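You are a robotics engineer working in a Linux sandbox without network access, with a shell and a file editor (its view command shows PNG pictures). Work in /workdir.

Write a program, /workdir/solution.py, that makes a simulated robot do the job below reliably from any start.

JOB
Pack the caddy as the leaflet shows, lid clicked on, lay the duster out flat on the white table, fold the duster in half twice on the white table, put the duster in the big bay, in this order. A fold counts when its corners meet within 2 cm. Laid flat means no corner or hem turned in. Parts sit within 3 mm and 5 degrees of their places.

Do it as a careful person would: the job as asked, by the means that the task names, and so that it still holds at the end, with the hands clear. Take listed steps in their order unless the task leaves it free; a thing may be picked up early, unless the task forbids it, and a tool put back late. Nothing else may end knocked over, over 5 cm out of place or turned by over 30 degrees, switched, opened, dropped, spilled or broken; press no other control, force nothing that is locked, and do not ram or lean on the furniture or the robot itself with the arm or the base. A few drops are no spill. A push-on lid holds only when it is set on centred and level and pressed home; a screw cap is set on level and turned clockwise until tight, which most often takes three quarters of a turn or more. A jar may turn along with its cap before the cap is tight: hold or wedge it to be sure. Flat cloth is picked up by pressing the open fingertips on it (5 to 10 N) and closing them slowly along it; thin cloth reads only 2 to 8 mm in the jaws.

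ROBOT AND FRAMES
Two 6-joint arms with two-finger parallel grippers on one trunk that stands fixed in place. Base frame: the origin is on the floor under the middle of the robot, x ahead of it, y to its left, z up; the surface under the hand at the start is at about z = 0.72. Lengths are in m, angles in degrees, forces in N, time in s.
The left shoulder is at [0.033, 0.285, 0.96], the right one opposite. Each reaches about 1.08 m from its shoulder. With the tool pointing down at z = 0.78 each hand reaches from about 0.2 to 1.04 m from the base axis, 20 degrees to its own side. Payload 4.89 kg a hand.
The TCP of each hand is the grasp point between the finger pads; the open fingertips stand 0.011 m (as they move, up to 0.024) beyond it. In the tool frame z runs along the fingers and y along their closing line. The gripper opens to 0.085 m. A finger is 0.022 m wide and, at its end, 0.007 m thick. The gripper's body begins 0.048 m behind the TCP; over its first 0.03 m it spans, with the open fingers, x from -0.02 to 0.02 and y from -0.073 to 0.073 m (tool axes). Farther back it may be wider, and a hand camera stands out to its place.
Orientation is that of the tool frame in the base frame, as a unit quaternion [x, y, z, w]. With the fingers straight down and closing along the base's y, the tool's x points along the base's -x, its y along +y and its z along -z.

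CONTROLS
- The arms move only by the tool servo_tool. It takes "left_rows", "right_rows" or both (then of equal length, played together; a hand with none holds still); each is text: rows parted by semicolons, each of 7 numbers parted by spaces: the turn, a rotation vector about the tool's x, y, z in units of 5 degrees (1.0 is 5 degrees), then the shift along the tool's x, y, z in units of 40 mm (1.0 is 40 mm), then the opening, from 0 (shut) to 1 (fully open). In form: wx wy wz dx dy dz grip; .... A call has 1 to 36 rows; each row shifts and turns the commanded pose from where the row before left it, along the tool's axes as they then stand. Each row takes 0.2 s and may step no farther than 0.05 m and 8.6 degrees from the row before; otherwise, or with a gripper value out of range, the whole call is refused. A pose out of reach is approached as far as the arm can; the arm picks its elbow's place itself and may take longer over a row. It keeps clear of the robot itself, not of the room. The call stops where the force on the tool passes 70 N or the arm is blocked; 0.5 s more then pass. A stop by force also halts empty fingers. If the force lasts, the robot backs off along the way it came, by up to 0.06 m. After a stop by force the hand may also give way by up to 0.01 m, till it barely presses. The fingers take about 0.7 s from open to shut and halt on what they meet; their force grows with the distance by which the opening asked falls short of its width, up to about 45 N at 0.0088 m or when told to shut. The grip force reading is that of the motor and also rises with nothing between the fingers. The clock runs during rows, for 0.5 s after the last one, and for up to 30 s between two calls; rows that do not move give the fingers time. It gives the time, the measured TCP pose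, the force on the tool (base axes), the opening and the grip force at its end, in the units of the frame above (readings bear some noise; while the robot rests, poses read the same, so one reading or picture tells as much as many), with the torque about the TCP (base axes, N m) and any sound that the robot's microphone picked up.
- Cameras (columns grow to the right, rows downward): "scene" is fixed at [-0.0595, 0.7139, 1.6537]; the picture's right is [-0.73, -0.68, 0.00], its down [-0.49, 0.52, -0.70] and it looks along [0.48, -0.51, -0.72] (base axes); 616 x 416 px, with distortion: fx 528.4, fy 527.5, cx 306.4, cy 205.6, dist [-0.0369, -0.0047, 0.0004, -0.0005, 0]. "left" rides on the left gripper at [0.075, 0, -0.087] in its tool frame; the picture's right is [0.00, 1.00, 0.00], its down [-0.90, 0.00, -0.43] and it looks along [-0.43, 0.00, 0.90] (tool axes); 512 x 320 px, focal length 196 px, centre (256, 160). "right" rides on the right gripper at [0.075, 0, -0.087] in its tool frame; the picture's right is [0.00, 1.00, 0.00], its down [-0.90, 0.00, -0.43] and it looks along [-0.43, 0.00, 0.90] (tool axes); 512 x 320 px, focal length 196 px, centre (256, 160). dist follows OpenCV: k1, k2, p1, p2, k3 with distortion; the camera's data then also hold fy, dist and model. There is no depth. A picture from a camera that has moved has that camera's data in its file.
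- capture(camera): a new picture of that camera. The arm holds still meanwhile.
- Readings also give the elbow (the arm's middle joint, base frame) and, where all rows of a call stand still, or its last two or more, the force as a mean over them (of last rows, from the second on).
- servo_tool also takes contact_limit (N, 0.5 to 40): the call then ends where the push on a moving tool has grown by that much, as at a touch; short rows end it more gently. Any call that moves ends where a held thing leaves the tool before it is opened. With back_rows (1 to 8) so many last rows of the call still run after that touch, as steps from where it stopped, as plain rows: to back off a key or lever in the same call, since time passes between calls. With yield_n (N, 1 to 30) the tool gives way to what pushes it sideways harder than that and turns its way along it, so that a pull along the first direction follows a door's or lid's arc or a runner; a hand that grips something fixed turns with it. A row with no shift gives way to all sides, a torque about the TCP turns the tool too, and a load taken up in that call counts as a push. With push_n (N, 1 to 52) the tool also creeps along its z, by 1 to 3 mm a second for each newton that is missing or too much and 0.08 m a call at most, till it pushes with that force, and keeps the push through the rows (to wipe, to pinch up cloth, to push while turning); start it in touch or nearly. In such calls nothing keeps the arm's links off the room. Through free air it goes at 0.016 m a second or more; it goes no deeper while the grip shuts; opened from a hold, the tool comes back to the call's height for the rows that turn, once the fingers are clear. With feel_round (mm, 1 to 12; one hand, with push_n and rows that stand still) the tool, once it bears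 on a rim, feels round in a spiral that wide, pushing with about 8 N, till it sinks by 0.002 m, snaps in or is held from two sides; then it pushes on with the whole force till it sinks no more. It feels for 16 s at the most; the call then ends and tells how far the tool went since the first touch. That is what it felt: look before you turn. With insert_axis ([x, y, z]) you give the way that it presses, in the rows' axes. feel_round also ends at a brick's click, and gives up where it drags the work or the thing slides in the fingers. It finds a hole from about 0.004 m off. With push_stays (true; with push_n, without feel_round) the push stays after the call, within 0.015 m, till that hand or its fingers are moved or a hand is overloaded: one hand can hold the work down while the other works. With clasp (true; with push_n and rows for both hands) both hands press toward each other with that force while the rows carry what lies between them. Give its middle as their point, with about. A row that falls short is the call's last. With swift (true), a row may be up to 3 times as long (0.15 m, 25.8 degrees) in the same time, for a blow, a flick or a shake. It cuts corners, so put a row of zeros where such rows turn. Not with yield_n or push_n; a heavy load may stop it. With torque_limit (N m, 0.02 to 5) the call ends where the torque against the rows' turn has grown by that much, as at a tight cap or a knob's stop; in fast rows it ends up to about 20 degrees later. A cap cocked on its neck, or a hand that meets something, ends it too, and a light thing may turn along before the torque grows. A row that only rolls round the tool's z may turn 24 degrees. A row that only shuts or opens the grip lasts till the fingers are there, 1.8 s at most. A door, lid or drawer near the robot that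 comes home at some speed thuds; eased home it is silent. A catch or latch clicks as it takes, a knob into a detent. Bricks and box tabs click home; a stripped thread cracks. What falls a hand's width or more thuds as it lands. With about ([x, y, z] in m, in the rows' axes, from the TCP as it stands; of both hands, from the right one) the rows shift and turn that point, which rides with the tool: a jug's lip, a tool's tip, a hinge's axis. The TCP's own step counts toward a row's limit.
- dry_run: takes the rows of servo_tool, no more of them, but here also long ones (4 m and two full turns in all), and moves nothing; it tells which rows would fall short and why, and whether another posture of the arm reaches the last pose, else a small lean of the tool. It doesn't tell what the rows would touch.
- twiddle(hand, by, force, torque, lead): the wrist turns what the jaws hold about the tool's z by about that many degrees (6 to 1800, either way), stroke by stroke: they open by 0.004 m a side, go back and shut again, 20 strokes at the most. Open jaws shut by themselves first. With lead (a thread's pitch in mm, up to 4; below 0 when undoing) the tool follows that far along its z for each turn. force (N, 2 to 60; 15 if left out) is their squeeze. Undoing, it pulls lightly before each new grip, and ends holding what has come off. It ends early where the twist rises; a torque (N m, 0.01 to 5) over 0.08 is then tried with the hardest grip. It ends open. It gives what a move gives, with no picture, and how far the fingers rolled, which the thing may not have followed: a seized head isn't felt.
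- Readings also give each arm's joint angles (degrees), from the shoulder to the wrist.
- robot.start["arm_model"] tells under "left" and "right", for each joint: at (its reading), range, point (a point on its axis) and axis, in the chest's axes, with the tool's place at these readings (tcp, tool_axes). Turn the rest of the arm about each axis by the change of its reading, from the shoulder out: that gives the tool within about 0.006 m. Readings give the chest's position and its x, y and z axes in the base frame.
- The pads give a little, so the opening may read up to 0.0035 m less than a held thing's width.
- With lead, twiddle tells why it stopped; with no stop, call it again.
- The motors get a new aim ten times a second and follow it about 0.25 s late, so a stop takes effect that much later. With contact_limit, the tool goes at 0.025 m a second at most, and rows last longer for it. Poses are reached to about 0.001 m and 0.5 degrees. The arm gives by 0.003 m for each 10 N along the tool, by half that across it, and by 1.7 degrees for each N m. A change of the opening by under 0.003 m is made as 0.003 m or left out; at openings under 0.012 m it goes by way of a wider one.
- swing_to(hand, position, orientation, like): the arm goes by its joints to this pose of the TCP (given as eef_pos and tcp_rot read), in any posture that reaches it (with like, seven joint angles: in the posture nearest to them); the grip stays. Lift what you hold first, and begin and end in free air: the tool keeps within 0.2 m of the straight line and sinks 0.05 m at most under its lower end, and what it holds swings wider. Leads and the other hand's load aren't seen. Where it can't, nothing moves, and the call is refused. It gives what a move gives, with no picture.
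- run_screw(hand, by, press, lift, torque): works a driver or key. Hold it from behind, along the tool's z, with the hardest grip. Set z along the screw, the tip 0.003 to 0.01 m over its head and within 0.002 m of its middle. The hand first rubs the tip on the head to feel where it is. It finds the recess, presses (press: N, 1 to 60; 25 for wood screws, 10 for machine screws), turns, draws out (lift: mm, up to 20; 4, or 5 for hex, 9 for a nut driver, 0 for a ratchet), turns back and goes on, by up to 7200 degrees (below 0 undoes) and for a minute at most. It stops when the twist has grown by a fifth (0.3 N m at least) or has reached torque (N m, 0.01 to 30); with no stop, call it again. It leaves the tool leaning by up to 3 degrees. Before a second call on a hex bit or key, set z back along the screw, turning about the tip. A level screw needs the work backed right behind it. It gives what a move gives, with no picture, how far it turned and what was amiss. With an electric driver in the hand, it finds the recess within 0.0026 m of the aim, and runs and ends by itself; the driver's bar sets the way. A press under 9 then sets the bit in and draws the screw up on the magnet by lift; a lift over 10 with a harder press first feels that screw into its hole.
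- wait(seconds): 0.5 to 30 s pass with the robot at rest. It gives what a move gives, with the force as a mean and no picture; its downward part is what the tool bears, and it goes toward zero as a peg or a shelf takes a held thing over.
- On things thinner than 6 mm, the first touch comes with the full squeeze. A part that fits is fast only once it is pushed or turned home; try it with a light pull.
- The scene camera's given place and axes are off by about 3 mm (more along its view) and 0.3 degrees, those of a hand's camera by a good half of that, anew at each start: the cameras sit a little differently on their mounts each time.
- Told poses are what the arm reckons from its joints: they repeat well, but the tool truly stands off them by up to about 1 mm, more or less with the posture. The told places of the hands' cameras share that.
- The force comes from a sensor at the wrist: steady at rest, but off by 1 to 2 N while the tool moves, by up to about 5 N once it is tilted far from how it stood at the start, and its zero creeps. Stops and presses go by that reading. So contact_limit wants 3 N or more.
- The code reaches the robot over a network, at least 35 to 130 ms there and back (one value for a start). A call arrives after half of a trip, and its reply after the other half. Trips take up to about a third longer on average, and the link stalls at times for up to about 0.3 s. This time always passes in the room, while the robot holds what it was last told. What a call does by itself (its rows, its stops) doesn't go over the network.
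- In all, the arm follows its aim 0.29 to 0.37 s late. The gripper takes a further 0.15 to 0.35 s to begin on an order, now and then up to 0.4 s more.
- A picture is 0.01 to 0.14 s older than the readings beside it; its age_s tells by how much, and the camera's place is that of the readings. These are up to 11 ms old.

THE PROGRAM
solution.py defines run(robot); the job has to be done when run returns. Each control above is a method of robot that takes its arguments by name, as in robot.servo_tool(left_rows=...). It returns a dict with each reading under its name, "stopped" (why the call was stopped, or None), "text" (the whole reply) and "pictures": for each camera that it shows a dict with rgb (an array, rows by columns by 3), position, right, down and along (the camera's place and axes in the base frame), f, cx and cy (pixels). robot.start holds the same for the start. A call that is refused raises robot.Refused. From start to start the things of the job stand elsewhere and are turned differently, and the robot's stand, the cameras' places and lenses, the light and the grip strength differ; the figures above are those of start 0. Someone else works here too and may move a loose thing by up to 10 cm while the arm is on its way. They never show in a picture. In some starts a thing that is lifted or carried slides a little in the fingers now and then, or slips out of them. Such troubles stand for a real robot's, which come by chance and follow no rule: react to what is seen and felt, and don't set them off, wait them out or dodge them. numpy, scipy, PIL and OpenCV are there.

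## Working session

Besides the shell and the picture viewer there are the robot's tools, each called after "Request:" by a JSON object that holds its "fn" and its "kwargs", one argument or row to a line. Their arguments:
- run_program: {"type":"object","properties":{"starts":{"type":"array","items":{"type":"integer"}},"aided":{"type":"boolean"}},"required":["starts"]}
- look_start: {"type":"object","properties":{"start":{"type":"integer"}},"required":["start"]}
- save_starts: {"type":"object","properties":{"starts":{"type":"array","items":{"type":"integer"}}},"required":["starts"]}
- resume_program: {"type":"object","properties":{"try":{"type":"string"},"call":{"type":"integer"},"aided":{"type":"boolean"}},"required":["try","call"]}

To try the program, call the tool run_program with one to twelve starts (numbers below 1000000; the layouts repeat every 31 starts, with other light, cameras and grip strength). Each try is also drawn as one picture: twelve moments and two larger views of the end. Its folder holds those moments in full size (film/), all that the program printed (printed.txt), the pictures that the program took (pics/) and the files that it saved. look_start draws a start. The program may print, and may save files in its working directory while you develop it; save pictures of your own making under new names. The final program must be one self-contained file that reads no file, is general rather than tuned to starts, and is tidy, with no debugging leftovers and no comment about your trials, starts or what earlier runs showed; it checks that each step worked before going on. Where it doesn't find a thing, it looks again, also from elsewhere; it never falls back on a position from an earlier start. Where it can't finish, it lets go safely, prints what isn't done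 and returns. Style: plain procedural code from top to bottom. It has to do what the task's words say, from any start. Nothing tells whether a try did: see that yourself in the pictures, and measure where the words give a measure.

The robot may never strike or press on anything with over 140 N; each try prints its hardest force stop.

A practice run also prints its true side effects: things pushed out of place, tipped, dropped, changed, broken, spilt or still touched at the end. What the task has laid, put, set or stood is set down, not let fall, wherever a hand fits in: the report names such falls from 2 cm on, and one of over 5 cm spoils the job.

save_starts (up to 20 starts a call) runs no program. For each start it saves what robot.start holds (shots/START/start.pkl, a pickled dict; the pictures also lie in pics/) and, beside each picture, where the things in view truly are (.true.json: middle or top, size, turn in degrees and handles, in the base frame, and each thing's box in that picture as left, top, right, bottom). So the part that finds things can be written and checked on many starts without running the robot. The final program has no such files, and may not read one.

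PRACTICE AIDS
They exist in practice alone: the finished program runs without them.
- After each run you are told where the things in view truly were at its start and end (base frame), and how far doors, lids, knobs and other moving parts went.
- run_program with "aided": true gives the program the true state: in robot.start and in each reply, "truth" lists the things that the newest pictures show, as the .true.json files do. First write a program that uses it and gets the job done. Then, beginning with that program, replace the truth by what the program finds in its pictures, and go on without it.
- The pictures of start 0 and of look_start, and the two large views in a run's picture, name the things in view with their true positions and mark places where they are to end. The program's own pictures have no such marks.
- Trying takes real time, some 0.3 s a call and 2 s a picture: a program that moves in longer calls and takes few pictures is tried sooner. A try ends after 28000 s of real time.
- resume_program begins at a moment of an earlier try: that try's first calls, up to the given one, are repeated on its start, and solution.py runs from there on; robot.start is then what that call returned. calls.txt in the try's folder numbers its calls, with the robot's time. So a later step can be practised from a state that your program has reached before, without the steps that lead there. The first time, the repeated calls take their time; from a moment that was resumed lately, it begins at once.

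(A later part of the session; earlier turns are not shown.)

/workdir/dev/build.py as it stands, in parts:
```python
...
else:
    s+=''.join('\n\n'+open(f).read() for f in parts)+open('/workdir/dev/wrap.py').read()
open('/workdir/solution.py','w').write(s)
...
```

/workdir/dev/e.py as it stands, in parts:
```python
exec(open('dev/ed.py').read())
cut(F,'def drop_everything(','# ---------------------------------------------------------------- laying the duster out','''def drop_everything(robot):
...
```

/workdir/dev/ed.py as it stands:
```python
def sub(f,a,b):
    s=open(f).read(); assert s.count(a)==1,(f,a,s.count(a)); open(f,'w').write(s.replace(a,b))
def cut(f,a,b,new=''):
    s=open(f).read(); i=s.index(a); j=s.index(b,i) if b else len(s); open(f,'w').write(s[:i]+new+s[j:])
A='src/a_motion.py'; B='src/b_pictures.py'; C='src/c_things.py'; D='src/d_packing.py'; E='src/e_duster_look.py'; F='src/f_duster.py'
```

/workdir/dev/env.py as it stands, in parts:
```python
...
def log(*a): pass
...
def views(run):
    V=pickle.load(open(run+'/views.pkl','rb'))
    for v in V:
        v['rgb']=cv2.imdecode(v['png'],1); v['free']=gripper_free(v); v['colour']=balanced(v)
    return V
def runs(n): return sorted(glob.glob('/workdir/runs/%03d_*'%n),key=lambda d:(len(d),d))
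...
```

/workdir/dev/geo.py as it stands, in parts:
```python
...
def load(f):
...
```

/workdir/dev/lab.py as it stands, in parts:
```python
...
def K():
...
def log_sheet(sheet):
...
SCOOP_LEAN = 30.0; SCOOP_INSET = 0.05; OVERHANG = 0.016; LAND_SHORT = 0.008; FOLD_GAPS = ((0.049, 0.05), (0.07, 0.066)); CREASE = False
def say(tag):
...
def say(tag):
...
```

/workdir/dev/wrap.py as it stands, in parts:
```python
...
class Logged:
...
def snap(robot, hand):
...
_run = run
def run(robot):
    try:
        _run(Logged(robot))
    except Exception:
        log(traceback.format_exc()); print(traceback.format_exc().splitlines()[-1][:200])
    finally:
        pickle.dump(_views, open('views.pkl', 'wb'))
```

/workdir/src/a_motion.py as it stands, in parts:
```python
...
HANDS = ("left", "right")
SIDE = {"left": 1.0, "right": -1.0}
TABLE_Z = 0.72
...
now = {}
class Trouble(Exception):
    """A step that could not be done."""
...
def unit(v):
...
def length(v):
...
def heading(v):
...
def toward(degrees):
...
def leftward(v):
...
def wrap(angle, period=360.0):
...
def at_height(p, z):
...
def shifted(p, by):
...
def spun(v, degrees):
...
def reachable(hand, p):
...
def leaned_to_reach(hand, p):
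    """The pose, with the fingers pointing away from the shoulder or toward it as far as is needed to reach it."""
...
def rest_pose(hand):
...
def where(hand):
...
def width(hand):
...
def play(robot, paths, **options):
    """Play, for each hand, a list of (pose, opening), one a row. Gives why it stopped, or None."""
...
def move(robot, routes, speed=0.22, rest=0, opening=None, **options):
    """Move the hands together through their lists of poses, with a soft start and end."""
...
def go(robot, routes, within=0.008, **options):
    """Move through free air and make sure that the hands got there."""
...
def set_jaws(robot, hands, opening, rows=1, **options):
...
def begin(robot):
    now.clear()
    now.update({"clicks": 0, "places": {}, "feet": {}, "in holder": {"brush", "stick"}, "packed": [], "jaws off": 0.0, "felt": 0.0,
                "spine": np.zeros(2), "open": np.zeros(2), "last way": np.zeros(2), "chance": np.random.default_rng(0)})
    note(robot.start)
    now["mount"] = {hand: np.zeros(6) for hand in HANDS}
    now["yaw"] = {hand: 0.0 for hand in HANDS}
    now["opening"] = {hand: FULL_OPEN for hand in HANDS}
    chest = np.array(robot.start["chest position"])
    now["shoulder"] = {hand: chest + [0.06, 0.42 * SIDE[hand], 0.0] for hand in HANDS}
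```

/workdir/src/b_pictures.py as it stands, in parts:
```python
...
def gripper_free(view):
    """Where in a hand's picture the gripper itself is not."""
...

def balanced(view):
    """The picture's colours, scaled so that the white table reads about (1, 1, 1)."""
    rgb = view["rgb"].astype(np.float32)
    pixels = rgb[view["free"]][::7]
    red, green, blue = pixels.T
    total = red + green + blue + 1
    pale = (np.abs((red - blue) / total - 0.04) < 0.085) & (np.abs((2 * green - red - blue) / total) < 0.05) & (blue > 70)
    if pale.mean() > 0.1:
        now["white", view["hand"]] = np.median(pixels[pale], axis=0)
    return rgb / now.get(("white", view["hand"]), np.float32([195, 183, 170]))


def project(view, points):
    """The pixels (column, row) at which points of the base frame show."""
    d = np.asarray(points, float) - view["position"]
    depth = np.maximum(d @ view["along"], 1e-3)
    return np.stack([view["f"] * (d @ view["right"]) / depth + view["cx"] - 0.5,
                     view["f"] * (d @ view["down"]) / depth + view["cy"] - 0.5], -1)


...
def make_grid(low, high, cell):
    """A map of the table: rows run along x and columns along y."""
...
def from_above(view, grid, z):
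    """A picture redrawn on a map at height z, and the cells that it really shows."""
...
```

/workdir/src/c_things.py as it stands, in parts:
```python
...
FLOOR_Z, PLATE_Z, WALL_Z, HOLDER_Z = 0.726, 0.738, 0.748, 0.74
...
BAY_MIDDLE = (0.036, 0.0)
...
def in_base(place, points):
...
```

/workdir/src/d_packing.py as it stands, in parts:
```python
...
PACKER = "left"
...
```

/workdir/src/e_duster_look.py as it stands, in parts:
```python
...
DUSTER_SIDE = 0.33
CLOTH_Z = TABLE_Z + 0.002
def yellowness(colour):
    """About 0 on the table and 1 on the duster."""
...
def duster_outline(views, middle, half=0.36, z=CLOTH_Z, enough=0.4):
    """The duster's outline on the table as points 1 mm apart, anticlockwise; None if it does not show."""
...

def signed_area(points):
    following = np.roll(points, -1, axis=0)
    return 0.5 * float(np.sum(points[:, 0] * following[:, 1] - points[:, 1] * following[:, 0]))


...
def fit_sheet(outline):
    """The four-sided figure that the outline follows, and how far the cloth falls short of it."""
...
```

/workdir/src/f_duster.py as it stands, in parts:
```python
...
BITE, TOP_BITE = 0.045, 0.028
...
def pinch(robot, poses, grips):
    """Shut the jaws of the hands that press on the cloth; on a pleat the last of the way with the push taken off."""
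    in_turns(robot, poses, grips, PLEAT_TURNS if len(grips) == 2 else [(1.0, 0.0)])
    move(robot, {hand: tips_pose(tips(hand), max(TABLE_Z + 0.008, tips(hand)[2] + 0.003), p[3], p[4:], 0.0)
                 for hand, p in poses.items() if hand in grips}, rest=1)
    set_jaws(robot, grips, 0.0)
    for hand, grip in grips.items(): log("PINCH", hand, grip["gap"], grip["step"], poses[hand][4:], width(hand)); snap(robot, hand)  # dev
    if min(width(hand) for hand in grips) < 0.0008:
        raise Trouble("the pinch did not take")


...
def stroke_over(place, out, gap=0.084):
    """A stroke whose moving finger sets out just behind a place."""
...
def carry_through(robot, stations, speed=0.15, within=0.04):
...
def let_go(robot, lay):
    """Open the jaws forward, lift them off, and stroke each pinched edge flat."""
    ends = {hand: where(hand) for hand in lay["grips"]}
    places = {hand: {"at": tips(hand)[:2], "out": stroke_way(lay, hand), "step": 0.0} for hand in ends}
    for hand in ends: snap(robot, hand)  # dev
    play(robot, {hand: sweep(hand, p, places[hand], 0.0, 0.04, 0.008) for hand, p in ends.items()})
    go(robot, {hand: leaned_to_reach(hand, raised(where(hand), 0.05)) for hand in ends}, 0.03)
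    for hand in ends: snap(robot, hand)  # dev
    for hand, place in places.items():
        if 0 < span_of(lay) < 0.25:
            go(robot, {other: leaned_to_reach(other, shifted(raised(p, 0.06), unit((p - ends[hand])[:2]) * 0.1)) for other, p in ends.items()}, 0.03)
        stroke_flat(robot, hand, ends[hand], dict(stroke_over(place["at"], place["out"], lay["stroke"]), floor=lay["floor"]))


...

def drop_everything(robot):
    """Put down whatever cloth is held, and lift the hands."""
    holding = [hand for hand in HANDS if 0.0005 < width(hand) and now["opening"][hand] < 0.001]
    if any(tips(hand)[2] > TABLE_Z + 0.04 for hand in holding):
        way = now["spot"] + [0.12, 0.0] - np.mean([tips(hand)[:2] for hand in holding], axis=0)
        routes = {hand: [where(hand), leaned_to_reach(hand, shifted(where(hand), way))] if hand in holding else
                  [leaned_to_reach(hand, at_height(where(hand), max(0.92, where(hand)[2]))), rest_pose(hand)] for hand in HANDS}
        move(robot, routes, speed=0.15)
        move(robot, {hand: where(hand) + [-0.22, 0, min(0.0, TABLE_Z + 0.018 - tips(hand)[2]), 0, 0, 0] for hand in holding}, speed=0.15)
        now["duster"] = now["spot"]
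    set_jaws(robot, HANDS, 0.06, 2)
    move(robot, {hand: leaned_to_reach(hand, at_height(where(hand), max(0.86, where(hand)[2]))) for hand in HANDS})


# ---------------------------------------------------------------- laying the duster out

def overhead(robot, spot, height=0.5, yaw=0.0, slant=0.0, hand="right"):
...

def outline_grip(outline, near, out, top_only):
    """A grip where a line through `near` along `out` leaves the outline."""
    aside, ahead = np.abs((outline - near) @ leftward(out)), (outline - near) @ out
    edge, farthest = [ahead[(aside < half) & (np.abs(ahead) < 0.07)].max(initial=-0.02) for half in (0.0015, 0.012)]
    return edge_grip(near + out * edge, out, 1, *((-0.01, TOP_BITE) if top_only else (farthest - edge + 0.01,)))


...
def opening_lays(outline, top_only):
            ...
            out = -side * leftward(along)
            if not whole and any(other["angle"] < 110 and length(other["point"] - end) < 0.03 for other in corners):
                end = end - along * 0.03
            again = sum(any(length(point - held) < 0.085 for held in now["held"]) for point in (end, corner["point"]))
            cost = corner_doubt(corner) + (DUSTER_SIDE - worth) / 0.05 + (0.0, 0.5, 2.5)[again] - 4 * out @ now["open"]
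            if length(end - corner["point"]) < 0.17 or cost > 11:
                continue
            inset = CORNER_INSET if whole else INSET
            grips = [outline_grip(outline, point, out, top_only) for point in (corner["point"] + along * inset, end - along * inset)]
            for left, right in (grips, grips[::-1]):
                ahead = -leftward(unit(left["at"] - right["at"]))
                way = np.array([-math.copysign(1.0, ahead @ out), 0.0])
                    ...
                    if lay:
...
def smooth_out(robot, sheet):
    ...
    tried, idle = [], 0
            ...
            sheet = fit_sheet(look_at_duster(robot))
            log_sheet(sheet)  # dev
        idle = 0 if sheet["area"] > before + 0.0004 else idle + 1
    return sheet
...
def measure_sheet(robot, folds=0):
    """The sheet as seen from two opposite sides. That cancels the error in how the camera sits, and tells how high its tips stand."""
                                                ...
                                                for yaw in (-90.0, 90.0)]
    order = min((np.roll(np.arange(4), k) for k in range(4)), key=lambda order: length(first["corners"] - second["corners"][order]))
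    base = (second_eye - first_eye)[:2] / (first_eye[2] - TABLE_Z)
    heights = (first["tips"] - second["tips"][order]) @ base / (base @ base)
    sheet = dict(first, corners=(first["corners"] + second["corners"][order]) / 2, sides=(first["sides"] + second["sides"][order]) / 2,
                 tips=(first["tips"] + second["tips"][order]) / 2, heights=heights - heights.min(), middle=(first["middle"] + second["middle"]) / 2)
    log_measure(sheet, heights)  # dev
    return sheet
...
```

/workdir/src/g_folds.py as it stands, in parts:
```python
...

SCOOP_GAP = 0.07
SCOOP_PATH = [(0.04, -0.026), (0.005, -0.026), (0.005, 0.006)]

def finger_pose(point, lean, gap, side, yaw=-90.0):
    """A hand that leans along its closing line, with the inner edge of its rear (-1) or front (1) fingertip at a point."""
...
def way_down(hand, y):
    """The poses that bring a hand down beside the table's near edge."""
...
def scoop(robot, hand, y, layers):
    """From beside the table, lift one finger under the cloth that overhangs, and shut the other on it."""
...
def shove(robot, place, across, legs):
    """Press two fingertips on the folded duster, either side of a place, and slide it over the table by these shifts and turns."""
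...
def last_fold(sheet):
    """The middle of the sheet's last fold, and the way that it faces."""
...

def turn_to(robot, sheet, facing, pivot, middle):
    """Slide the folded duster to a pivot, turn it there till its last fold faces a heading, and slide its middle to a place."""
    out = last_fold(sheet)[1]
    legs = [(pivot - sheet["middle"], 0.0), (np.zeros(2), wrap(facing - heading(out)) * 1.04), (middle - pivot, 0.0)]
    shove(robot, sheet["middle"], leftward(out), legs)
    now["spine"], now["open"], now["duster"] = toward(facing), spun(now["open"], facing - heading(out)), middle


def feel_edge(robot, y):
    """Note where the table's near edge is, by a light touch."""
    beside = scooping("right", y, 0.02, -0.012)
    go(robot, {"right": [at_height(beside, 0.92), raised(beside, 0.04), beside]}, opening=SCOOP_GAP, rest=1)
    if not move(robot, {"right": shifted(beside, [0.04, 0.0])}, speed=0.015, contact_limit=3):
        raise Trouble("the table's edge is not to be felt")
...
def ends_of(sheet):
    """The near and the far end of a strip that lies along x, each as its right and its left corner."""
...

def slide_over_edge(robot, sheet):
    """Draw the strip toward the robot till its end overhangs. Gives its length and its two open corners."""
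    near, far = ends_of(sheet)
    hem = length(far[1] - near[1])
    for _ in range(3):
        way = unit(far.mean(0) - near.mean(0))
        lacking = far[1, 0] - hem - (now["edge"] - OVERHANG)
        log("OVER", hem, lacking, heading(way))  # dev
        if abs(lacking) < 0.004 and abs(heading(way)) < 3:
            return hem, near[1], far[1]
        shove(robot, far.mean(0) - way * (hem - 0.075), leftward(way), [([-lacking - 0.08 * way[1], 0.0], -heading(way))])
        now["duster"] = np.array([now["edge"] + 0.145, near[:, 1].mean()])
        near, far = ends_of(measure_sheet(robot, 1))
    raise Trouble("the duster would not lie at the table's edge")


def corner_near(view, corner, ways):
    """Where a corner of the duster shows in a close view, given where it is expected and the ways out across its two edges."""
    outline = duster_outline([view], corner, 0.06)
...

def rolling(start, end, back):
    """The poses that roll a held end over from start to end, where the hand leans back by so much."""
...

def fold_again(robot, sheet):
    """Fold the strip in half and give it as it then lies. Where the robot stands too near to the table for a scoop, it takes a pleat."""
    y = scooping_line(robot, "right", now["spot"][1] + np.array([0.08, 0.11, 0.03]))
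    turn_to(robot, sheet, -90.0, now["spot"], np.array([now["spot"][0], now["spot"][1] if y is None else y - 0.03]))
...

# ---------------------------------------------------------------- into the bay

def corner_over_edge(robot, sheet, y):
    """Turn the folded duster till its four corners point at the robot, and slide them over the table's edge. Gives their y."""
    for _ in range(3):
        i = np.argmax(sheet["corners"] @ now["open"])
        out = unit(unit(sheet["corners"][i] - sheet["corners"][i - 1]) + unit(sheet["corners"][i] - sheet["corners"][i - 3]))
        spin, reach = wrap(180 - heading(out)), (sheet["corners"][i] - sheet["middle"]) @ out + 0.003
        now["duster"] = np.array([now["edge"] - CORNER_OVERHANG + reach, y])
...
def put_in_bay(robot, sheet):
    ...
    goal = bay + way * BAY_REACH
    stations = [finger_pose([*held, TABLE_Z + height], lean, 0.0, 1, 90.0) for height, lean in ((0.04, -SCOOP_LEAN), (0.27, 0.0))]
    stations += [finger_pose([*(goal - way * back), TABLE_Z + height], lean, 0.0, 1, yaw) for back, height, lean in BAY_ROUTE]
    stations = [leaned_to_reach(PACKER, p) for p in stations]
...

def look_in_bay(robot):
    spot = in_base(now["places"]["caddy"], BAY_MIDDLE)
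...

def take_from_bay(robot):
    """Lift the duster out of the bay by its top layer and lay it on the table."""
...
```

```bash
cd /workdir; cp -r src dev/src_075; echo "G='src/g_folds.py'; H='src/h_run.py'" >> dev/ed.py
cat > /tmp/e1.py <<'EOF'
exec(open('dev/ed.py').read())
sub(A,'''    now["shoulder"] = {hand: chest + [0.06, 0.42 * SIDE[hand], 0.0] for hand in HANDS}
''','''    now["shoulder"] = {hand: chest + [0.06, 0.42 * SIDE[hand], 0.0] for hand in HANDS}
    for hand in HANDS:
        if hand not in robot.start.get("pictures", {}): learn_tint(hand, np.uint8([[[230, 215, 200]]])); continue  # dev
        learn_tint(hand, robot.start["pictures"][hand]["rgb"])
''')
cut(B,'def balanced(view):','def project(','''def tint(pixels):
    """How warm and how green these colours are."""
    red, green, blue = np.moveaxis(pixels, -1, 0)
    return np.stack([red - blue, 2 * green - red - blue], -1) / (pixels.sum(-1, keepdims=True) + 1)


def learn_tint(hand, rgb):
    """Note how the white table looks to a hand's camera: like the palest fifth of a picture from high above."""
    pixels = rgb.reshape(-1, 3).astype(np.float32)
    palest = np.median(pixels[pixels.min(1) >= np.quantile(pixels.min(1), 0.8)], axis=0)
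    now["tint", hand], now["white", hand] = tint(palest) + [0.005, 0.0], 0.85 * palest


def balanced(view):
    """The picture's colours, scaled so that the white table reads about (1, 1, 1)."""
    rgb = view["rgb"].astype(np.float32)
    pixels = rgb[view["free"]][::7]
    pale = (np.abs(tint(pixels) - now["tint", view["hand"]]) < [0.065, 0.06]).all(1) & (pixels[:, 2] > 70)
    if pale.mean() > 0.1:
        now["white", view["hand"]] = np.median(pixels[pale], axis=0)
    return rgb / now["white", view["hand"]]


''')
sub('dev/wrap.py',"        _run(Logged(robot))","        pickle.dump({h: p['rgb'] for h, p in robot.start.get('pictures', {}).items()}, open('start.pkl', 'wb'))\n        _run(Logged(robot))")
sub('dev/env.py',"    for v in V:\n","""    S=pickle.load(open(run+'/start.pkl','rb')) if os.path.exists(run+'/start.pkl') else {}
    for h in HANDS:
        f=glob.glob(run+'/pics/000_%s.png'%h); mine=[v for v in V if v['hand']==h]
        if h in S or f or mine: learn_tint(h, S[h] if h in S else cv2.imread(f[0])[...,::-1] if f else cv2.imdecode(mine[0]['png'],1))
    for v in V:
""")
EOF
python3 /tmp/e1.py; ls runs/075_start378 runs/075_start378/pics | head -20; grep -n "depth_and_hue" -A8 src/c_things.py | head -40; cat dev/vb.py
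```

```text
runs/075_start378:
calls.txt
film
film.png
log.txt
pics
printed.txt
solution.py
views.pkl

runs/075_start378/pics:
000_left.json
000_left.png
000_right.json
000_right.png
000_scene.json
000_scene.png
002_left.json
002_left.png
005_left.json
170:def depth_and_hue(colour):
171-    """How strong a warm colour is (0 on the table), and its hue from yellow (0) to red (1)."""
172-    red, green, blue = np.moveaxis(colour, -1, 0)
173-    return (red - blue) / (red + blue + 0.05), (red - green) / np.maximum(red - blue, 0.02)
174-
175-
176-def between(values, limits):
177-    return np.clip(0.5 + np.minimum(values - limits[0], limits[1] - values) / 0.06, 0, 1)
178-
--
202:        depth, hue = depth_and_hue(colour)
203-        like += seen * between(depth, depths) * between(hue, hues)
204-        count += seen
205-        clutter = np.where(apart, np.minimum(clutter, 1 - between(depth, (-0.2, 0.11))), clutter)
206-    like, clutter = np.where(count > 0, like / np.maximum(count, 1), 0.2), np.where(np.isinf(clutter), 0.2, clutter)
207-    reach = int((length(size) / 2 + 2 * rim) / cell)
208-    offsets = (np.moveaxis(np.indices((2 * reach + 1,) * 2), 0, -1) - reach) * cell
209-    angles = [0] if size[0] == size[1] else range(-90, 90, 5 if name == "caddy" else 10)
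210-    scores = []
from env import *
ims=[]
for d in runs(int(sys.argv[1])):
    V=views(d)
    for i,v in enumerate(V):
        if 'look_in_bay' not in v['who']: continue
        t=v['truth']['duster']; k=np.array(t['own_corners']); c=np.array(v['truth']['big bay']['top'][:2])
        g=make_grid(c-0.15,c+0.15,0.0007); col=from_above(v,g,0.729)[0]; im=show(col)
        for q in k: cv2.circle(im,px(g,q),3,(255,0,0),1)
        cv2.putText(im,'%s.%d %d'%(d[-3:],i,1000*np.linalg.norm(k[:,None]-k,axis=2).max()),(2,20),0,0.7,(0,0,0),2)
        ims.append(im)
        if 'look_in_bay' in V[i-1]['who']: ims.append(show(np.repeat(yellowness(col)[...,None],3,-1)))
mont(ims,'/workdir/view/a.png',int(sys.argv[2]) if len(sys.argv)>2 else 3,float(sys.argv[3]) if len(sys.argv)>3 else 1.0)
```

```bash
cd /workdir/dev; cat > t.py <<'EOF'
from env import *
def old(view,st):
    pixels = view["rgb"].astype(np.float32)[view["free"]][::7]
    red, green, blue = pixels.T
    total = red + green + blue + 1
    pale = (np.abs((red - blue) / total - 0.04) < 0.085) & (np.abs((2 * green - red - blue) / total) < 0.05) & (blue > 70)
    if pale.mean() > 0.1: st[view['hand']]=np.median(pixels[pale], axis=0)
    return st.get(view['hand'],np.float32([195,183,170]))
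R=[d for d in sorted(glob.glob('/workdir/runs/0[3-7]*')) if os.path.exists(d+'/pics/000_left.png') and os.path.exists(d+'/views.pkl')]
seen=set()
for d in R[::-1]:
    s=d.split('start')[1]
    if s in seen: continue
    seen.add(s)
    try: V=views(d)[:45]
    except Exception as e: continue
    st={}; D={h:[] for h in HANDS}
    for v in V:
        w=v['rgb'][100,250].astype(float)/np.maximum(v['colour'][100,250],1e-6); o=old(v,st)
        if v['rgb'][100,250].min()>0: D[v['hand']].append((*(tint(w)-tint(o)),w.mean()/o.mean()-1))
    out=[np.round(np.abs(D[h]).max(0),3).tolist() for h in HANDS if D[h]]
    if out and np.max(out)>0.02: print(d[-12:],out)
    if len(seen)>60: break
print(len(seen))
EOF
time python3 t.py
```

```text
075_start396 [[0.016, 0.015, 0.039], [0.002, 0.003, 0.007]]
075_start388 [[0.023, 0.007, 0.079], [0.002, 0.002, 0.008]]
075_start385 [[0.02, 0.026, 0.037], [0.003, 0.002, 0.006]]
075_start380 [[0.028, 0.015, 0.173], [0.004, 0.006, 0.02]]
075_start379 [[0.011, 0.011, 0.028], [0.002, 0.003, 0.002]]
075_start378 [[0.008, 0.005, 0.026], [0.113, 0.035, 0.047]]
075_start377 [[0.016, 0.01, 0.06], [0.003, 0.005, 0.011]]
075_start376 [[0.028, 0.028, 0.076], [0.002, 0.002, 0.003]]
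075_start375 [[0.058, 0.014, 0.246], [0.002, 0.004, 0.008]]
075_start374 [[0.027, 0.007, 0.03], [0.003, 0.004, 0.01]]
075_start373 [[0.011, 0.007, 0.038], [0.002, 0.004, 0.006]]
075_start372 [[0.014, 0.012, 0.025], [0.002, 0.003, 0.003]]
058_start364 [[0.014, 0.01, 0.035], [0.003, 0.005, 0.031]]
058_start363 [[0.013, 0.01, 0.031], [0.0, 0.0, 0.0]]
058_start362 [[0.005, 0.007, 0.034], [0.003, 0.006, 0.012]]
058_start361 [[0.009, 0.014, 0.025], [0.002, 0.002, 0.004]]
058_start359 [[0.036, 0.017, 0.188], [0.001, 0.005, 0.018]]
058_start358 [[0.015, 0.01, 0.028], [0.004, 0.004, 0.009]]
058_start357 [[0.019, 0.004, 0.08], [0.005, 0.009, 0.018]]
058_start356 [[0.02, 0.007, 0.082], [0.002, 0.003, 0.012]]
058_start355 [[0.023, 0.007, 0.069], [0.003, 0.005, 0.016]]
058_start354 [[0.024, 0.029, 0.083], [0.001, 0.004, 0.015]]
058_start353 [[0.051, 0.027, 0.122], [0.002, 0.009, 0.027]]
057_start319 [[0.013, 0.006, 0.079], [0.069, 0.009, 0.428]]
057_start316 [[0.003, 0.01, 0.021], [0.006, 0.007, 0.02]]
057_start311 [[0.005, 0.006, 0.024], [0.003, 0.005, 0.007]]
057_start310 [[0.011, 0.007, 0.031], [0.021, 0.004, 0.069]]
056_start290 [[0.011, 0.01, 0.035], [0.001, 0.001, 0.001]]
056_start289 [[0.016, 0.004, 0.093], [0.002, 0.006, 0.013]]
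056_start288 [[0.016, 0.017, 0.032], [0.001, 0.006, 0.012]]
056_start287 [[0.01, 0.007, 0.091], [0.007, 0.006, 0.022]]
056_start286 [[0.032, 0.017, 0.115], [0.012, 0.003, 0.08]]
056_start285 [[0.008, 0.012, 0.038], [0.003, 0.004, 0.01]]
056_start284 [[0.044, 0.019, 0.165], [0.002, 0.004, 0.016]]
056_start283 [[0.043, 0.028, 0.21], [0.002, 0.004, 0.017]]
056_start282 [[0.02, 0.014, 0.048], [0.002, 0.005, 0.009]]
056_start280 [[0.012, 0.01, 0.033], [0.008, 0.005, 0.032]]
056_start279 [[0.011, 0.006, 0.045], [0.002, 0.003, 0.013]]
049_start259 [[0.002, 0.002, 0.023], [0.003, 0.005, 0.007]]
049_start258 [[0.003, 0.004, 0.029], [0.003, 0.005, 0.013]]
049_start257 [[0.013, 0.005, 0.078], [0.004, 0.005, 0.014]]
049_start256 [[0.019, 0.009, 0.082], [0.004, 0.005, 0.007]]
049_start254 [[0.014, 0.014, 0.151], [0.017, 0.008, 0.063]]
049_start251 [[0.009, 0.004, 0.028], [0.003, 0.005, 0.011]]
049_start250 [[0.016, 0.012, 0.152], [0.003, 0.004, 0.016]]
049_start248 [[0.0, 0.004, 0.004], [0.014, 0.007, 0.066]]
61
real	1m26.846s
user	1m21.495s
sys	0m4.490s
```

```bash
cd /workdir/dev; cat > t2.py <<'EOF'
exec(open('t.py').read().split('R=[')[0])
for d in ['075_start375','056_start283','058_start353']:
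    V=views('/workdir/runs/'+d)[:32]; st={}; print(d, np.round(now['tint','left'],3))
    for i,v in enumerate(V):
        if v['hand']!='left': continue
        w=v['rgb'][100,250].astype(float)/np.maximum(v['colour'][100,250],1e-6); o=old(v,st)
        if i<3 or np.abs(tint(w)-tint(o)).max()>0.018: print('  ',i,v['who'][0],np.round(tint(w),3),round(w.mean()),'old',np.round(tint(o),3),round(o.mean()))
EOF
python3 t2.py
```

```text
075_start375 [ 0.101 -0.063]
   0 look_over [ 0.093 -0.017] 175 old [ 0.092 -0.011] 174
   1 look_over [ 0.102 -0.01 ] 166 old [ 0.101 -0.01 ] 168
   2 look_over [ 0.108 -0.008] 166 old [ 0.102 -0.012] 170
   3 learn_camera [ 0.056 -0.017] 178 old [ 0.038 -0.013] 185
   4 learn_camera [ 0.082 -0.014] 146 old [ 0.055 -0.014] 164
   7 aim [ 0.09  -0.019] 141 old [ 0.032 -0.014] 187
   8 sits_right [ 0.083 -0.025] 148 old [ 0.035 -0.014] 189
   10 aim [ 0.089 -0.021] 145 old [ 0.033 -0.012] 191
   11 sits_right [ 0.084 -0.027] 150 old [ 0.037 -0.012] 189
056_start283 [0.016 0.005]
   0 look_over [0.06  0.003] 232 old [ 0.092 -0.006] 216
   1 look_over [0.056 0.007] 232 old [0.095 0.005] 192
   2 look_over [0.055 0.021] 235 old [0.098 0.005] 200
   4 learn_camera [0.03  0.019] 246 old [0.05  0.025] 239
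   6 look_closely [0.073 0.009] 227 old [0.093 0.008] 203
   7 aim [ 0.005 -0.   ] 252 old [0.034 0.02 ] 244
   9 look_for [0.054 0.011] 235 old [ 0.082 -0.016] 223
   11 look_for [0.071 0.008] 211 old [0.091 0.005] 193
   12 look_for [0.053 0.014] 237 old [0.093 0.005] 212
   18 aim [0.019 0.013] 248 old [ 0.057 -0.003] 232
   19 sits_right [0.024 0.016] 246 old [0.059 0.001] 233
   20 look_closely [0.074 0.006] 206 old [0.094 0.009] 187
   21 aim [0.045 0.011] 238 old [0.066 0.006] 231
   23 look_closely [0.074 0.006] 215 old [0.095 0.007] 189
   24 look_closely [0.072 0.01 ] 226 old [0.092 0.008] 199
   27 look_closely [0.075 0.01 ] 227 old [0.1   0.008] 196
   28 look_closely [0.069 0.005] 135 old [0.104 0.008] 166
   29 aim [0.052 0.024] 236 old [0.071 0.006] 217
058_start353 [ 0.082 -0.054]
   0 look_over [ 0.09  -0.021] 210 old [ 0.085 -0.011] 215
   1 look_over [ 0.097 -0.009] 195 old [ 0.095 -0.007] 196
   2 look_over [ 0.099 -0.004] 189 old [ 0.099 -0.005] 191
   7 aim [ 0.08  -0.042] 158 old [ 0.03  -0.015] 180
   8 sits_right [ 0.072 -0.032] 167 old [ 0.036 -0.018] 184
   10 aim [ 0.075 -0.033] 159 old [ 0.034 -0.015] 179
   11 sits_right [ 0.073 -0.028] 164 old [ 0.045 -0.019] 177
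```

```bash
cd /workdir; cat > /tmp/e2.py <<'EOF'
exec(open('dev/ed.py').read())
cut(B,'def tint(pixels):','def project(','''def tint(pixels):
    """How warm and how green these colours are."""
    red, green, blue = np.moveaxis(pixels, -1, 0)
    total = red + green + blue + 1
    return (red - blue) / total, (2 * green - red - blue) / total


def learn_tint(hand, rgb):
    """Guess how the white table looks to a hand's camera: like the palest fifth of a picture from high above."""
    pixels = rgb.reshape(-1, 3).astype(np.float32)
    palest = np.median(pixels[pixels.min(1) >= np.quantile(pixels.min(1), 0.8)], axis=0)
    now["warmest", hand], now["white", hand] = max(0.125, tint(palest)[0] + 0.06), 0.85 * palest


def balanced(view):
    """The picture's colours, scaled so that the white table reads about (1, 1, 1)."""
    rgb, hand = view["rgb"].astype(np.float32), view["hand"]
    pixels = rgb[view["free"]][::7]
    warmth, green = tint(pixels)
    for _ in range(3):
        pale = (np.abs(warmth + 0.085 - now["warmest", hand]) < 0.085) & (np.abs(green) < 0.05) & (pixels[:, 2] > 70)
        if pale.mean() > 0.1:
            now["white", hand] = np.median(pixels[pale], axis=0)
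            if view["position"][2] > TABLE_Z + 0.38:
                now["warmest", hand] = max(0.125, tint(now["white", hand])[0] + 0.03)
    return rgb / now["white", hand]


''')
EOF
python3 /tmp/e2.py; cd dev; cat > t2.py <<'EOF'
exec(open('t.py').read().split('R=[')[0])
R=[d for d in sorted(glob.glob('/workdir/runs/0[1-7]*')) if os.path.exists(d+'/pics/000_left.png') and os.path.exists(d+'/views.pkl')]
seen=set(); T=[]
for d in R[::-1]:
    s=d.split('start')[1]
    if s in seen: continue
    try: V=pickle.load(open(d+'/views.pkl','rb'))
    except Exception: continue
    for h in HANDS:
        learn_tint(h,cv2.imread(d+'/pics/000_%s.png'%h)[...,::-1]); u0=now['warmest',h]
        W=[v for v in V if v['hand']==h and 'white table' in v['truth'] and v['position'][2]>1.1][:2]
        for v in W:
            seen.add(s)
            v['rgb']=cv2.imdecode(v['png'],1); v['free']=gripper_free(v); v['colour']=balanced(v)
            c=np.array(v['truth']['white table']['top'][:2]); g=make_grid(c-[0.28,0.55],c+[0.28,0.1],0.01); col,ok=from_above(v,g,0.72)
            ok&=yellowness(col)<0.2
            if ok.sum()<300: continue
            m=np.median(col[ok],0); T.append((s,h[0],u0,now['warmest',h],*tint(m*now['white',h]),*tint(m),m.mean()))
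A=np.array([t[2:] for t in T],float); print(len(seen),len(T)); print(np.round(np.quantile(A,[0,0.02,0.5,0.98,1],axis=0),3))
for t in T:
    if t[4]>0.125 or abs(t[6])>0.02 or abs(t[5])>0.035: print(t[:2],np.round(t[2:],3))
EOF
time python3 t2.py
```

```text
165 588
[[ 1.250e-01  1.250e-01  1.100e-02 -4.300e-02 -1.000e-02 -4.000e-03
   8.210e-01]
 [ 1.250e-01  1.250e-01  5.300e-02 -1.700e-02 -1.000e-03 -2.000e-03
   9.060e-01]
 [ 1.290e-01  1.250e-01  9.100e-02 -2.000e-03  4.000e-03  1.000e-03
   9.720e-01]
 [ 1.770e-01  1.530e-01  1.250e-01  1.500e-02  1.600e-02  9.000e-03
   1.018e+00]
 [ 2.210e-01  1.890e-01  1.620e-01  1.800e-02  2.100e-02  1.500e-02
   1.036e+00]]
('378', 'r') [ 0.197  0.18   0.155 -0.031  0.004  0.001  0.966]
('378', 'r') [ 0.197  0.189  0.16  -0.033  0.001 -0.001  0.992]
('374', 'l') [ 0.125  0.155  0.127 -0.013  0.002 -0.001  0.997]
('319', 'r') [ 0.221  0.188  0.16  -0.043  0.002  0.002  0.954]
('319', 'r') [ 0.221  0.188  0.162 -0.043  0.003 -0.004  0.992]
('250', 'l') [ 0.138  0.153  0.128 -0.01   0.004  0.001  0.948]
('250', 'l') [ 0.138  0.156  0.129 -0.009  0.002  0.002  1.001]
('227', 'l') [0.125 0.125 0.105 0.003 0.021 0.005 0.864]
('213', 'l') [0.125 0.125 0.077 0.005 0.02  0.012 0.921]
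('190', 'l') [ 0.153  0.158  0.134 -0.018  0.005  0.003  0.972]
('190', 'l') [ 0.153  0.16   0.141 -0.019  0.008  0.     0.965]
('149', 'l') [ 1.400e-01  1.540e-01  1.260e-01  1.600e-02  2.000e-03 -1.000e-03
  1.001e+00]
('137', 'l') [ 0.158  0.15   0.127 -0.003  0.006  0.003  0.945]
('137', 'l') [ 0.158  0.153  0.129 -0.004  0.005  0.001  0.998]
real	0m21.270s
user	0m18.769s
sys	0m1.669s
```

```bash
cd /workdir; cat > /tmp/e3.py <<'EOF'
exec(open('dev/ed.py').read())
sub(B,'''        pale = (np.abs(warmth + 0.085 - now["warmest", hand]) < 0.085) & (np.abs(green) < 0.05) & (pixels[:, 2] > 70)
''','''        cast = now["cast", hand]
        pale = (np.abs(warmth - cast - 0.04) < 0.085) & (np.abs(green + 0.4 * cast) < 0.05) & (pixels[:, 2] > 70)
''')
sub(B,'''now["warmest", hand] = max(0.125, tint(now["white", hand])[0] + 0.03)''','''now["cast", hand] = max(0.0, tint(now["white", hand])[0] - 0.095)''')
sub(B,'''now["warmest", hand], now["white", hand] = max(0.125, tint(palest)[0] + 0.06), 0.85 * palest''','''now["cast", hand], now["white", hand] = max(0.0, tint(palest)[0] - 0.065), 0.85 * palest''')

# dropping
cut(F,'def drop_everything(robot):','# ---------------------------------------------------------------- laying the duster out','''def drop_everything(robot):
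    """Lift whatever cloth is held, lay it down on the work spot, and raise the open hands."""
    holding = [hand for hand in HANDS if 0.0005 < width(hand) and now["opening"][hand] < 0.001]
    if holding:
        lifted = {hand: leaned_to_reach(hand, at_height(where(hand), max(TABLE_Z + 0.38, where(hand)[2]))) for hand in HANDS}
        way = now["spot"] + [0.12, 0.0] - np.mean([lifted[hand][:2] for hand in holding], axis=0)
        move(robot, lifted, speed=0.15)
        move(robot, {hand: leaned_to_reach(hand, shifted(where(hand), way)) if hand in holding else rest_pose(hand) for hand in HANDS}, speed=0.15)
        move(robot, {hand: leaned_to_reach(hand, at_height(shifted(where(hand), [-0.22, 0.0]), TABLE_Z + 0.04)) for hand in holding}, speed=0.15)
        now["duster"], now["open"] = now["spot"], np.zeros(2)
    set_jaws(robot, HANDS, 0.06, 2)
    move(robot, {hand: leaned_to_reach(hand, at_height(where(hand), max(0.86, where(hand)[2]))) for hand in HANDS})


''')
sub(F,'''    if min(width(hand) for hand in grips) < 0.0008:
''','''    if min(width(hand) for hand in grips) < 0.0008:
        set_jaws(robot, HANDS, 0.06, 2)
''')

# cuff variants
sub(F,'def outline_grip(outline, near, out, top_only):','def outline_grip(outline, near, out, top_only, bite=BITE):')
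sub(F,'(farthest - edge + 0.01,)))','(farthest - edge + 0.01, bite)))')
sub(F,'grips = [outline_grip(outline, point, out, top_only) for point','grips = [outline_grip(outline, point, out, top_only, WHOLE_BITE if whole else BITE) for point')
sub(F,'''            log_sheet(sheet)  # dev
            if sheet["area"] > 0.84''','''            log_sheet(sheet); lay_variant(sheet)  # dev
            if sheet["area"] > 0.84''')
sub(F,'''dict(stroke_over(place["at"], place["out"], lay["stroke"]), floor=lay["floor"]))''','''dict(stroke_over(place["at"] - place["out"] * LET_GO_BACK, place["out"], lay["stroke"]), floor=lay["floor"], step=LET_GO_STEP))''')

# turning and sliding the strip
cut(G,'def turn_to(','def feel_edge','''def turn_to(robot, sheet, facing, pivot, middle):
    """Slide the folded duster to a pivot, turn it there till its last fold faces a heading, and slide its middle to a place.

    It is turned too far and back again, which takes the twist out of the cloth between the fingertips."""
    out = last_fold(sheet)[1]
    spin = wrap(facing - heading(out))
    beyond = float(np.clip(spin / 4, -12, 12))
    legs = [(pivot - sheet["middle"], 0.0), (np.zeros(2), spin + beyond), (middle - pivot, 0.0), (np.zeros(2), -beyond)]
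    shove(robot, sheet["middle"], leftward(out), legs)
    now["spine"], now["open"], now["duster"] = toward(facing), spun(now["open"], spin), middle


''')
cut(G,'def slide_over_edge','def corner_near','''def slide_over_edge(robot, sheet):
    """Draw the strip toward the robot till its end overhangs. Gives its two open corners."""
    near, far = ends_of(sheet)
    hem = length(far[1] - near[1])
    for leeway in (1.0, 1.0, 1.0, 1.5, 2.0):
        way = unit(far[1] - near[1])
        lacking = far[1, 0] - hem * way[0] - (now["edge"] - OVERHANG)
        log("OVER", hem, lacking, heading(way))  # dev
        if abs(lacking) < 0.004 * leeway and abs(heading(way)) < 3 * leeway:
            return near[1], far[1]
        place = far[1] - way * (hem - 0.075) - leftward(way) * DUSTER_SIDE / 4
        shove(robot, place, leftward(way), [([-lacking - 0.08 * way[1], 0.16 * way[1]], -heading(way))])
        now["duster"] = np.array([now["edge"] + 0.145, far[:, 1].mean()])
        near, far = ends_of(measure_sheet(robot, 1))
    raise Trouble("the duster would not lie at the table's edge")


''')
cut(G,'def rolling(','def fold_again','''def rolling(start, end, back, twist):
    """The poses that roll a held end over from start to above end, where the hand leans back and is turned by so much."""
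    stations = ((0.04, 0.035, SCOOP_LEAN), (0.22, 0.08, 5.0), (0.48, 0.085, -30.0), (0.8, 0.055, -back), (1.0, 0.032, -back), (1.0, 0.014, -back))
    return [finger_pose([*(start + (end - start) * share), TABLE_Z + height], lean, 0.0, -1, twist * share - 90) for share, height, lean in stations]


def lean_back_at(place):
    """How far the right hand can lean back over a place."""
    return next((back for back in range(35, -11, -5) if reachable("right", finger_pose([place[0] + 0.03, place[1], TABLE_Z + 0.02], -back, 0.0, -1))), -15)


def fold_over(robot, near, far):
    """Scoop up the strip's overhanging end and lay its open corner on the far one, which is watched on the way.

    A strip that reaches too far for the hand to lean back over its end is first pulled nearer."""
    y, twist = near[1] - SCOOP_INSET, 2 * heading(far - near)
    go(robot, {"right": way_down("right", y)}, opening=SCOOP_GAP, rest=1)
    log("NEAR", near, K()[np.argsort(K()[:, 0])[:2]])  # dev
    near = corner_near(snap(robot, "right"), np.array([now["edge"] - 0.008, near[1]]), (toward(180), toward(90)))
    log("NEAR", near)  # dev
    scoop(robot, "right", y, 2)
    jutting = spun([SCOOP_BITE, near[1] - y], twist)
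    pulls = np.outer([0.0, 0.025, 0.045, 0.065, 0.085], toward(170 + twist / 2))
    pull = next((pull for pull in pulls if lean_back_at(far + pull - jutting) >= 30), pulls[-1])
    start, far = np.array([now["edge"] - 0.005, y]) + pull, far + pull
    back = lean_back_at(far - jutting)
    if pull.any():
        carry_through(robot, [{"right": finger_pose([*start, TABLE_Z + 0.014], SCOOP_LEAN, 0.0, -1)}], 0.06)
    say("pull")  # dev
    carry_through(robot, [{"right": p} for p in rolling(start, far - jutting, back, twist)[:4]], 0.08)
    log("FAR", far, K()[np.argsort(K()[:, 2])[:2]])  # dev
    far = corner_near(snap(robot, "right"), far - [0.004, 0.0], (toward(twist / 2), toward(90 + twist / 2)))
    end = far - jutting
    log("FAR", far, pull, back, twist)  # dev
    carry_through(robot, [{"right": p} for p in rolling(start, end, back, twist)[4:]], 0.06, 0.008)
    snap(robot, "right"); say("land")  # dev
    gaps, low = np.linspace(0.0, 0.024, 5), 0.0115 + 0.031 * max(0.0, -math.radians(back))
    leaving = [finger_pose([*(end + toward(twist) * ahead), TABLE_Z + height], -back, gap, 1, twist - 90) for ahead, height, gap in
               [(0.001, low, gap) for gap in gaps] + [(0.029, low, gaps[-1]), (0.038, 0.06, gaps[-1])]]
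    play(robot, {"right": list(zip(leaving, [*gaps[1:], gaps[-1]]))})
    go(robot, {"right": leaving[-2:]}, 0.02, speed=0.06)
    snap(robot, "right"); say("left")  # dev
    now["spine"], now["open"], now["duster"] = toward(180), toward(45), far - 0.083


''')
sub(G,'np.array([0.08, 0.11, 0.03])','np.array([0.03, 0.08, 0.11])')
sub(G,'''SCOOP_GAP = 0.07
''','''SCOOP_GAP, SCOOP_LEAN = 0.07, 30.0
SCOOP_INSET, SCOOP_BITE = 0.05, 0.01
OVERHANG, CORNER_OVERHANG = 0.016, 0.027
''')
sub(G,'''    stations = [finger_pose([*held, TABLE_Z + height], lean, 0.0, 1, 90.0) for height, lean in ((0.04, -SCOOP_LEAN), (0.27, 0.0))]
''','''    stations = [finger_pose([held[0] + ahead, held[1], TABLE_Z + height], lean, 0.0, 1, 90.0) for ahead, height, lean in ((0.0, 0.04, -SCOOP_LEAN), (0.1, 0.27, 0.0))]
''')
sub(G,'''into the bay

def corner_over_edge''','''into the bay
# Each station of the route gives a distance back from where the corners are let go, a height and a lean.

BAY_REACH = 0.088
BAY_ROUTE = [(0.24, 0.27, 0.0), (0.235, 0.235, 0.0), (0.13, 0.125, -15.0), (0.045, 0.04, -30.0), (0.0, 0.02, -30.0)]


def corner_over_edge''')
EOF
python3 /tmp/e3.py; cd dev; cat > t2.py <<'EOF'
exec(open('t.py').read().split('for n in')[0])
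for n in (69,70,71,73,74,75):
  for d in runs(n):
    V=views(d)
    for i,v in enumerate(V):
        if 'look_in_bay' not in v['who']: continue
        t=v['truth']['duster']; k=np.array(t['own_corners']); c=np.array(v['truth']['big bay']['top'][:2]); yaw=v['truth']['polishing caddy']['turn_deg'] if 'turn_deg' in v['truth']['polishing caddy'] else None
        if yaw is None: print(v['truth']['polishing caddy']); sys.exit()
        o=duster_outline([v],c,0.17,0.729); s=fit_sheet(o); l=spun(o-c,-yaw)
        print(d[-12:],i,'spread',round(1000*np.linalg.norm(k[:,None]-k,axis=2).max()),'top',t['top_z'],np.round(1000*np.sort(s['sides'])-160),np.round(s['corner gaps']*1000),np.round(s['hem gaps']*1000),np.round(l.min(0)*1000),np.round(l.max(0)*1000),rough(v,c,0.729)[1])
EOF
cat > t.py <<'EOF'
from env import *
def rough(v,middle,z):
    outline=duster_outline([v],middle,0.17,z)
    grid=make_grid(middle-0.2,middle+0.2,0.001)
    inside=cv2.fillPoly(np.zeros(grid['shape'],np.uint8),[np.round((outline-grid['low'])/0.001).astype(np.int32)[:,::-1]],1)
    inside=ndimage.distance_transform_edt(inside)>16
    b=np.log(from_above(v,grid,z)[0][...,:2].mean(-1)+0.02)
    c=cv2.GaussianBlur(b,(0,0),5)-cv2.GaussianBlur(b,(0,0),1.3)
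    return [int((c[inside]>t).sum()) for t in (0.04,0.06,0.1)]
for n in (): pass
EOF
python3 t2.py
```

```text
{'name': 'polishing caddy', 'centre': [0.558, 0.26, 0.734], 'size': [0.212, 0.302, 0.028], 'yaw': -90.0, 'tilt': 0, 'foot_top_z': [0.72, 0.748]}
```

```bash
cd /workdir/dev; sed -i "s/; yaw=v\['truth'\].*else None/; yaw=v['truth']['polishing caddy']['yaw']+90/" t2.py; python3 t2.py; grep -n "BAY_MIDDLE =\|FLOOR_Z\b.*=\|CADDY_SIZE.*=" ../src/c_things.py | head
```

```text
070_start319 15 spread 147 top 0.78 [-21.  -5.  82.  88.] [17. 47.  6. 16.] [30. 24.  3.  3.] [ -97. -170.] [83. 78.] 1109
070_start319 16 spread 147 top 0.78 [-23.  -7.  79.  88.] [19. 42.  4. 18.] [26. 20.  4.  3.] [ -91. -170.] [91. 81.] 1173
074_start319 21 spread 13 top 0.757 [-9. -8. 11. 17.] [11.  3.  7.  1.] [2. 1. 5. 3.] [-93. -73.] [88. 96.] 0
074_start319 22 spread 13 top 0.757 [-15.  -6.  15.  29.] [13.  5. 12.  1.] [ 1.  2. 11.  6.] [-87. -72.] [ 99. 105.] 0
075_start373 139 spread 18 top 0.744 [ 7. 10. 11. 14.] [6. 2. 3. 2.] [1. 2. 1. 1.] [-87. -84.] [90. 93.] 0
075_start373 140 spread 18 top 0.744 [ 5.  9. 11. 13.] [6. 4. 3. 2.] [1. 1. 1. 1.] [-85. -82.] [92. 94.] 0
075_start379 109 spread 24 top 0.753 [ 5.  5. 13. 15.] [5. 0. 4. 1.] [1. 1. 1. 3.] [-86. -97.] [94. 93.] 1257
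075_start379 110 spread 24 top 0.753 [ 5.  7. 12. 19.] [7. 6. 3. 1.] [2. 1. 2. 4.] [-84. -94.] [97. 93.] 1382
075_start380 88 spread 8 top 0.754 [ 7.  7. 14. 15.] [ 5. 10.  1.  4.] [2. 1. 1. 2.] [-86. -86.] [98. 99.] 1184
075_start380 89 spread 8 top 0.754 [ 9.  9. 15. 16.] [7. 9. 1. 6.] [2. 1. 1. 4.] [-86. -86.] [101. 103.] 1256
7:FLOOR_Z, PLATE_Z, WALL_Z, HOLDER_Z = 0.726, 0.738, 0.748, 0.74
8:CADDY_SIZE, HOLDER_SIZE = (0.302, 0.212), (0.09, 0.044)
9:BAY_MIDDLE = (0.036, 0.0)
57:        blocks = [solid((0.072, CADDY_SIZE[1]), (TABLE_Z, PLATE_Z), middle=(joint - 0.036, 0.0)),
58:                  solid((0.23, CADDY_SIZE[1]), (TABLE_Z, WALL_Z), middle=BAY_MIDDLE)]
185:        size, top = (CADDY_SIZE, WALL_Z) if name == "caddy" else (HOLDER_SIZE, HOLDER_Z)
```

```bash
cd /workdir; cat > /tmp/e4.py <<'EOF'
exec(open('dev/ed.py').read())
sub(E,'''def signed_area(points):''','''def rumpled(view, outline, z=CLOTH_Z):
    """Whether thin shadows well inside the outline tell of a corner that is turned under the top layer or over it."""
    grid = make_grid(outline.min(0) - 0.005, outline.max(0) + 0.005, 0.001)
    inside = cv2.fillPoly(np.zeros(grid["shape"], np.uint8), [np.round((outline - grid["low"]) / 0.001).astype(np.int32)[:, ::-1]], 1)
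    light = np.log(from_above(view, grid, z)[0][..., :2].mean(-1) + 0.02)
    shadows = cv2.GaussianBlur(light, (0, 0), 5) - cv2.GaussianBlur(light, (0, 0), 1.3) > 0.06
    now["rough"] = int(shadows[ndimage.distance_transform_edt(inside) > 16].sum()); log("ROUGH", now["rough"])  # dev
    return shadows[ndimage.distance_transform_edt(inside) > 16].sum() > 250


def signed_area(points):''')
sub(F,'''    sheet = dict(first, corners=''','''    sheet = dict(second, corners=''')
sub(F,'''    order = min((np.roll(np.arange(4), k) for k in range(4)), key=lambda order: length(first["corners"] - second["corners"][order]))
    base = (second_eye - first_eye)[:2] / (first_eye[2] - TABLE_Z)
    heights = (first["tips"] - second["tips"][order]) @ base / (base @ base)
    sheet = dict(second, corners=(first["corners"] + second["corners"][order]) / 2, sides=(first["sides"] + second["sides"][order]) / 2,
                 tips=(first["tips"] + second["tips"][order]) / 2, heights=heights - heights.min(), middle=(first["middle"] + second["middle"]) / 2)
''','''    order = min((np.roll(np.arange(4), k) for k in range(4)), key=lambda order: length(first["corners"][order] - second["corners"]))
    base = (second_eye - first_eye)[:2] / (first_eye[2] - TABLE_Z)
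    heights = (first["tips"][order] - second["tips"]) @ base / (base @ base)
    sheet = dict(second, heights=heights - heights.min(), middle=(first["middle"] + second["middle"]) / 2)
    sheet.update({key: (first[key][order] + second[key]) / 2 for key in ("corners", "sides", "tips", "corner gaps", "hem gaps")})
''')
cut(G,'def look_in_bay','def take_from_bay','''def lies_in_bay(robot):
    """Whether the duster lies between the bay's walls, and still as a neat square."""
    caddy = now["places"]["caddy"]
    bay = in_base(caddy, BAY_MIDDLE)
    view = overhead(robot, bay, 0.3, -90.0, 12.0, PACKER)
    outline = duster_outline([view], bay, 0.2, FLOOR_Z + 0.01)
    if outline is None:
        raise Trouble("the duster did not get into the bay")
    sheet, now["duster"] = fit_sheet(outline), outline.mean(0)
    log("BAY", sheet["sides"] - DUSTER_SIDE / 2, sheet["corner gaps"], np.abs(spun(outline - bay, -caddy[2])).max(0)); rumpled(view, outline, FLOOR_Z + 0.01)  # dev
    return (np.all(np.abs(spun(outline - bay, -caddy[2])) < np.array(BAY_SIZE) / 2 + 0.01) and sheet["corner gaps"].max() < 0.018
            and np.abs(sheet["sides"] - DUSTER_SIDE / 2).max() < 0.025 and not rumpled(view, outline, FLOOR_Z + 0.01))


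''')
sub(C,'BAY_MIDDLE = (0.036, 0.0)','BAY_MIDDLE, BAY_SIZE = (0.036, 0.0), (0.216, 0.198)')
EOF
python3 /tmp/e4.py; cd dev; cat > t2.py <<'EOF'
from env import *
for n in (75,):
  for d in runs(n):
    V=views(d); out=[]
    for i,v in enumerate(V):
        if 'duster' not in v['truth'] or 'measure_sheet' not in v['who']: continue
        t=v['truth']['duster']
        if not 0.36<t['lies_open']<0.7: continue
        o=duster_outline([v],np.array(t['centre'][:2]),0.3); rumpled(v,o); k=np.array(t['own_corners']); dd=sorted(length(k[i] - k[j]) for i in range(4) for j in range(i))
        out.append('%d:%d/%d'%(i,now['rough'],1000*dd[1]))
    if out: print(d[-12:],*out)
EOF
python3 t2.py
```

```text
075_start372 62:0/29 63:0/29 64:0/29 65:0/29 66:0/29 67:0/28 68:0/28 71:0/28 72:0/28
075_start373 112:0/8 113:0/8 114:0/8 115:0/8 116:0/8 117:0/8 118:0/8 119:0/9 120:0/9
075_start374 95:0/15 96:0/15 97:0/15 98:0/15 99:0/15 100:0/15 101:0/15 102:0/15 103:0/16 104:0/16
075_start376 73:0/15 74:0/15 75:0/15 76:0/15 77:0/15 78:0/15 79:11/12 80:0/12 81:0/18 82:0/18 83:0/20 84:0/20 85:0/20 86:0/20
075_start379 84:0/5 85:0/5 86:0/5 87:0/5 88:0/5 89:0/5 90:0/5 91:0/5
075_start380 62:0/6 63:0/6 64:0/6 65:0/6 66:0/6 67:0/6 68:0/6 69:0/10 70:0/10
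075_start385 89:0/7 90:0/7 91:0/7 92:0/7 93:145/7 94:263/7 95:0/7 96:0/7 97:0/7 98:0/7 99:0/7 100:0/7
075_start388 86:0/9 87:0/9 88:0/9 89:0/9 90:0/9 91:0/8 92:0/8 93:0/9 94:0/9
```

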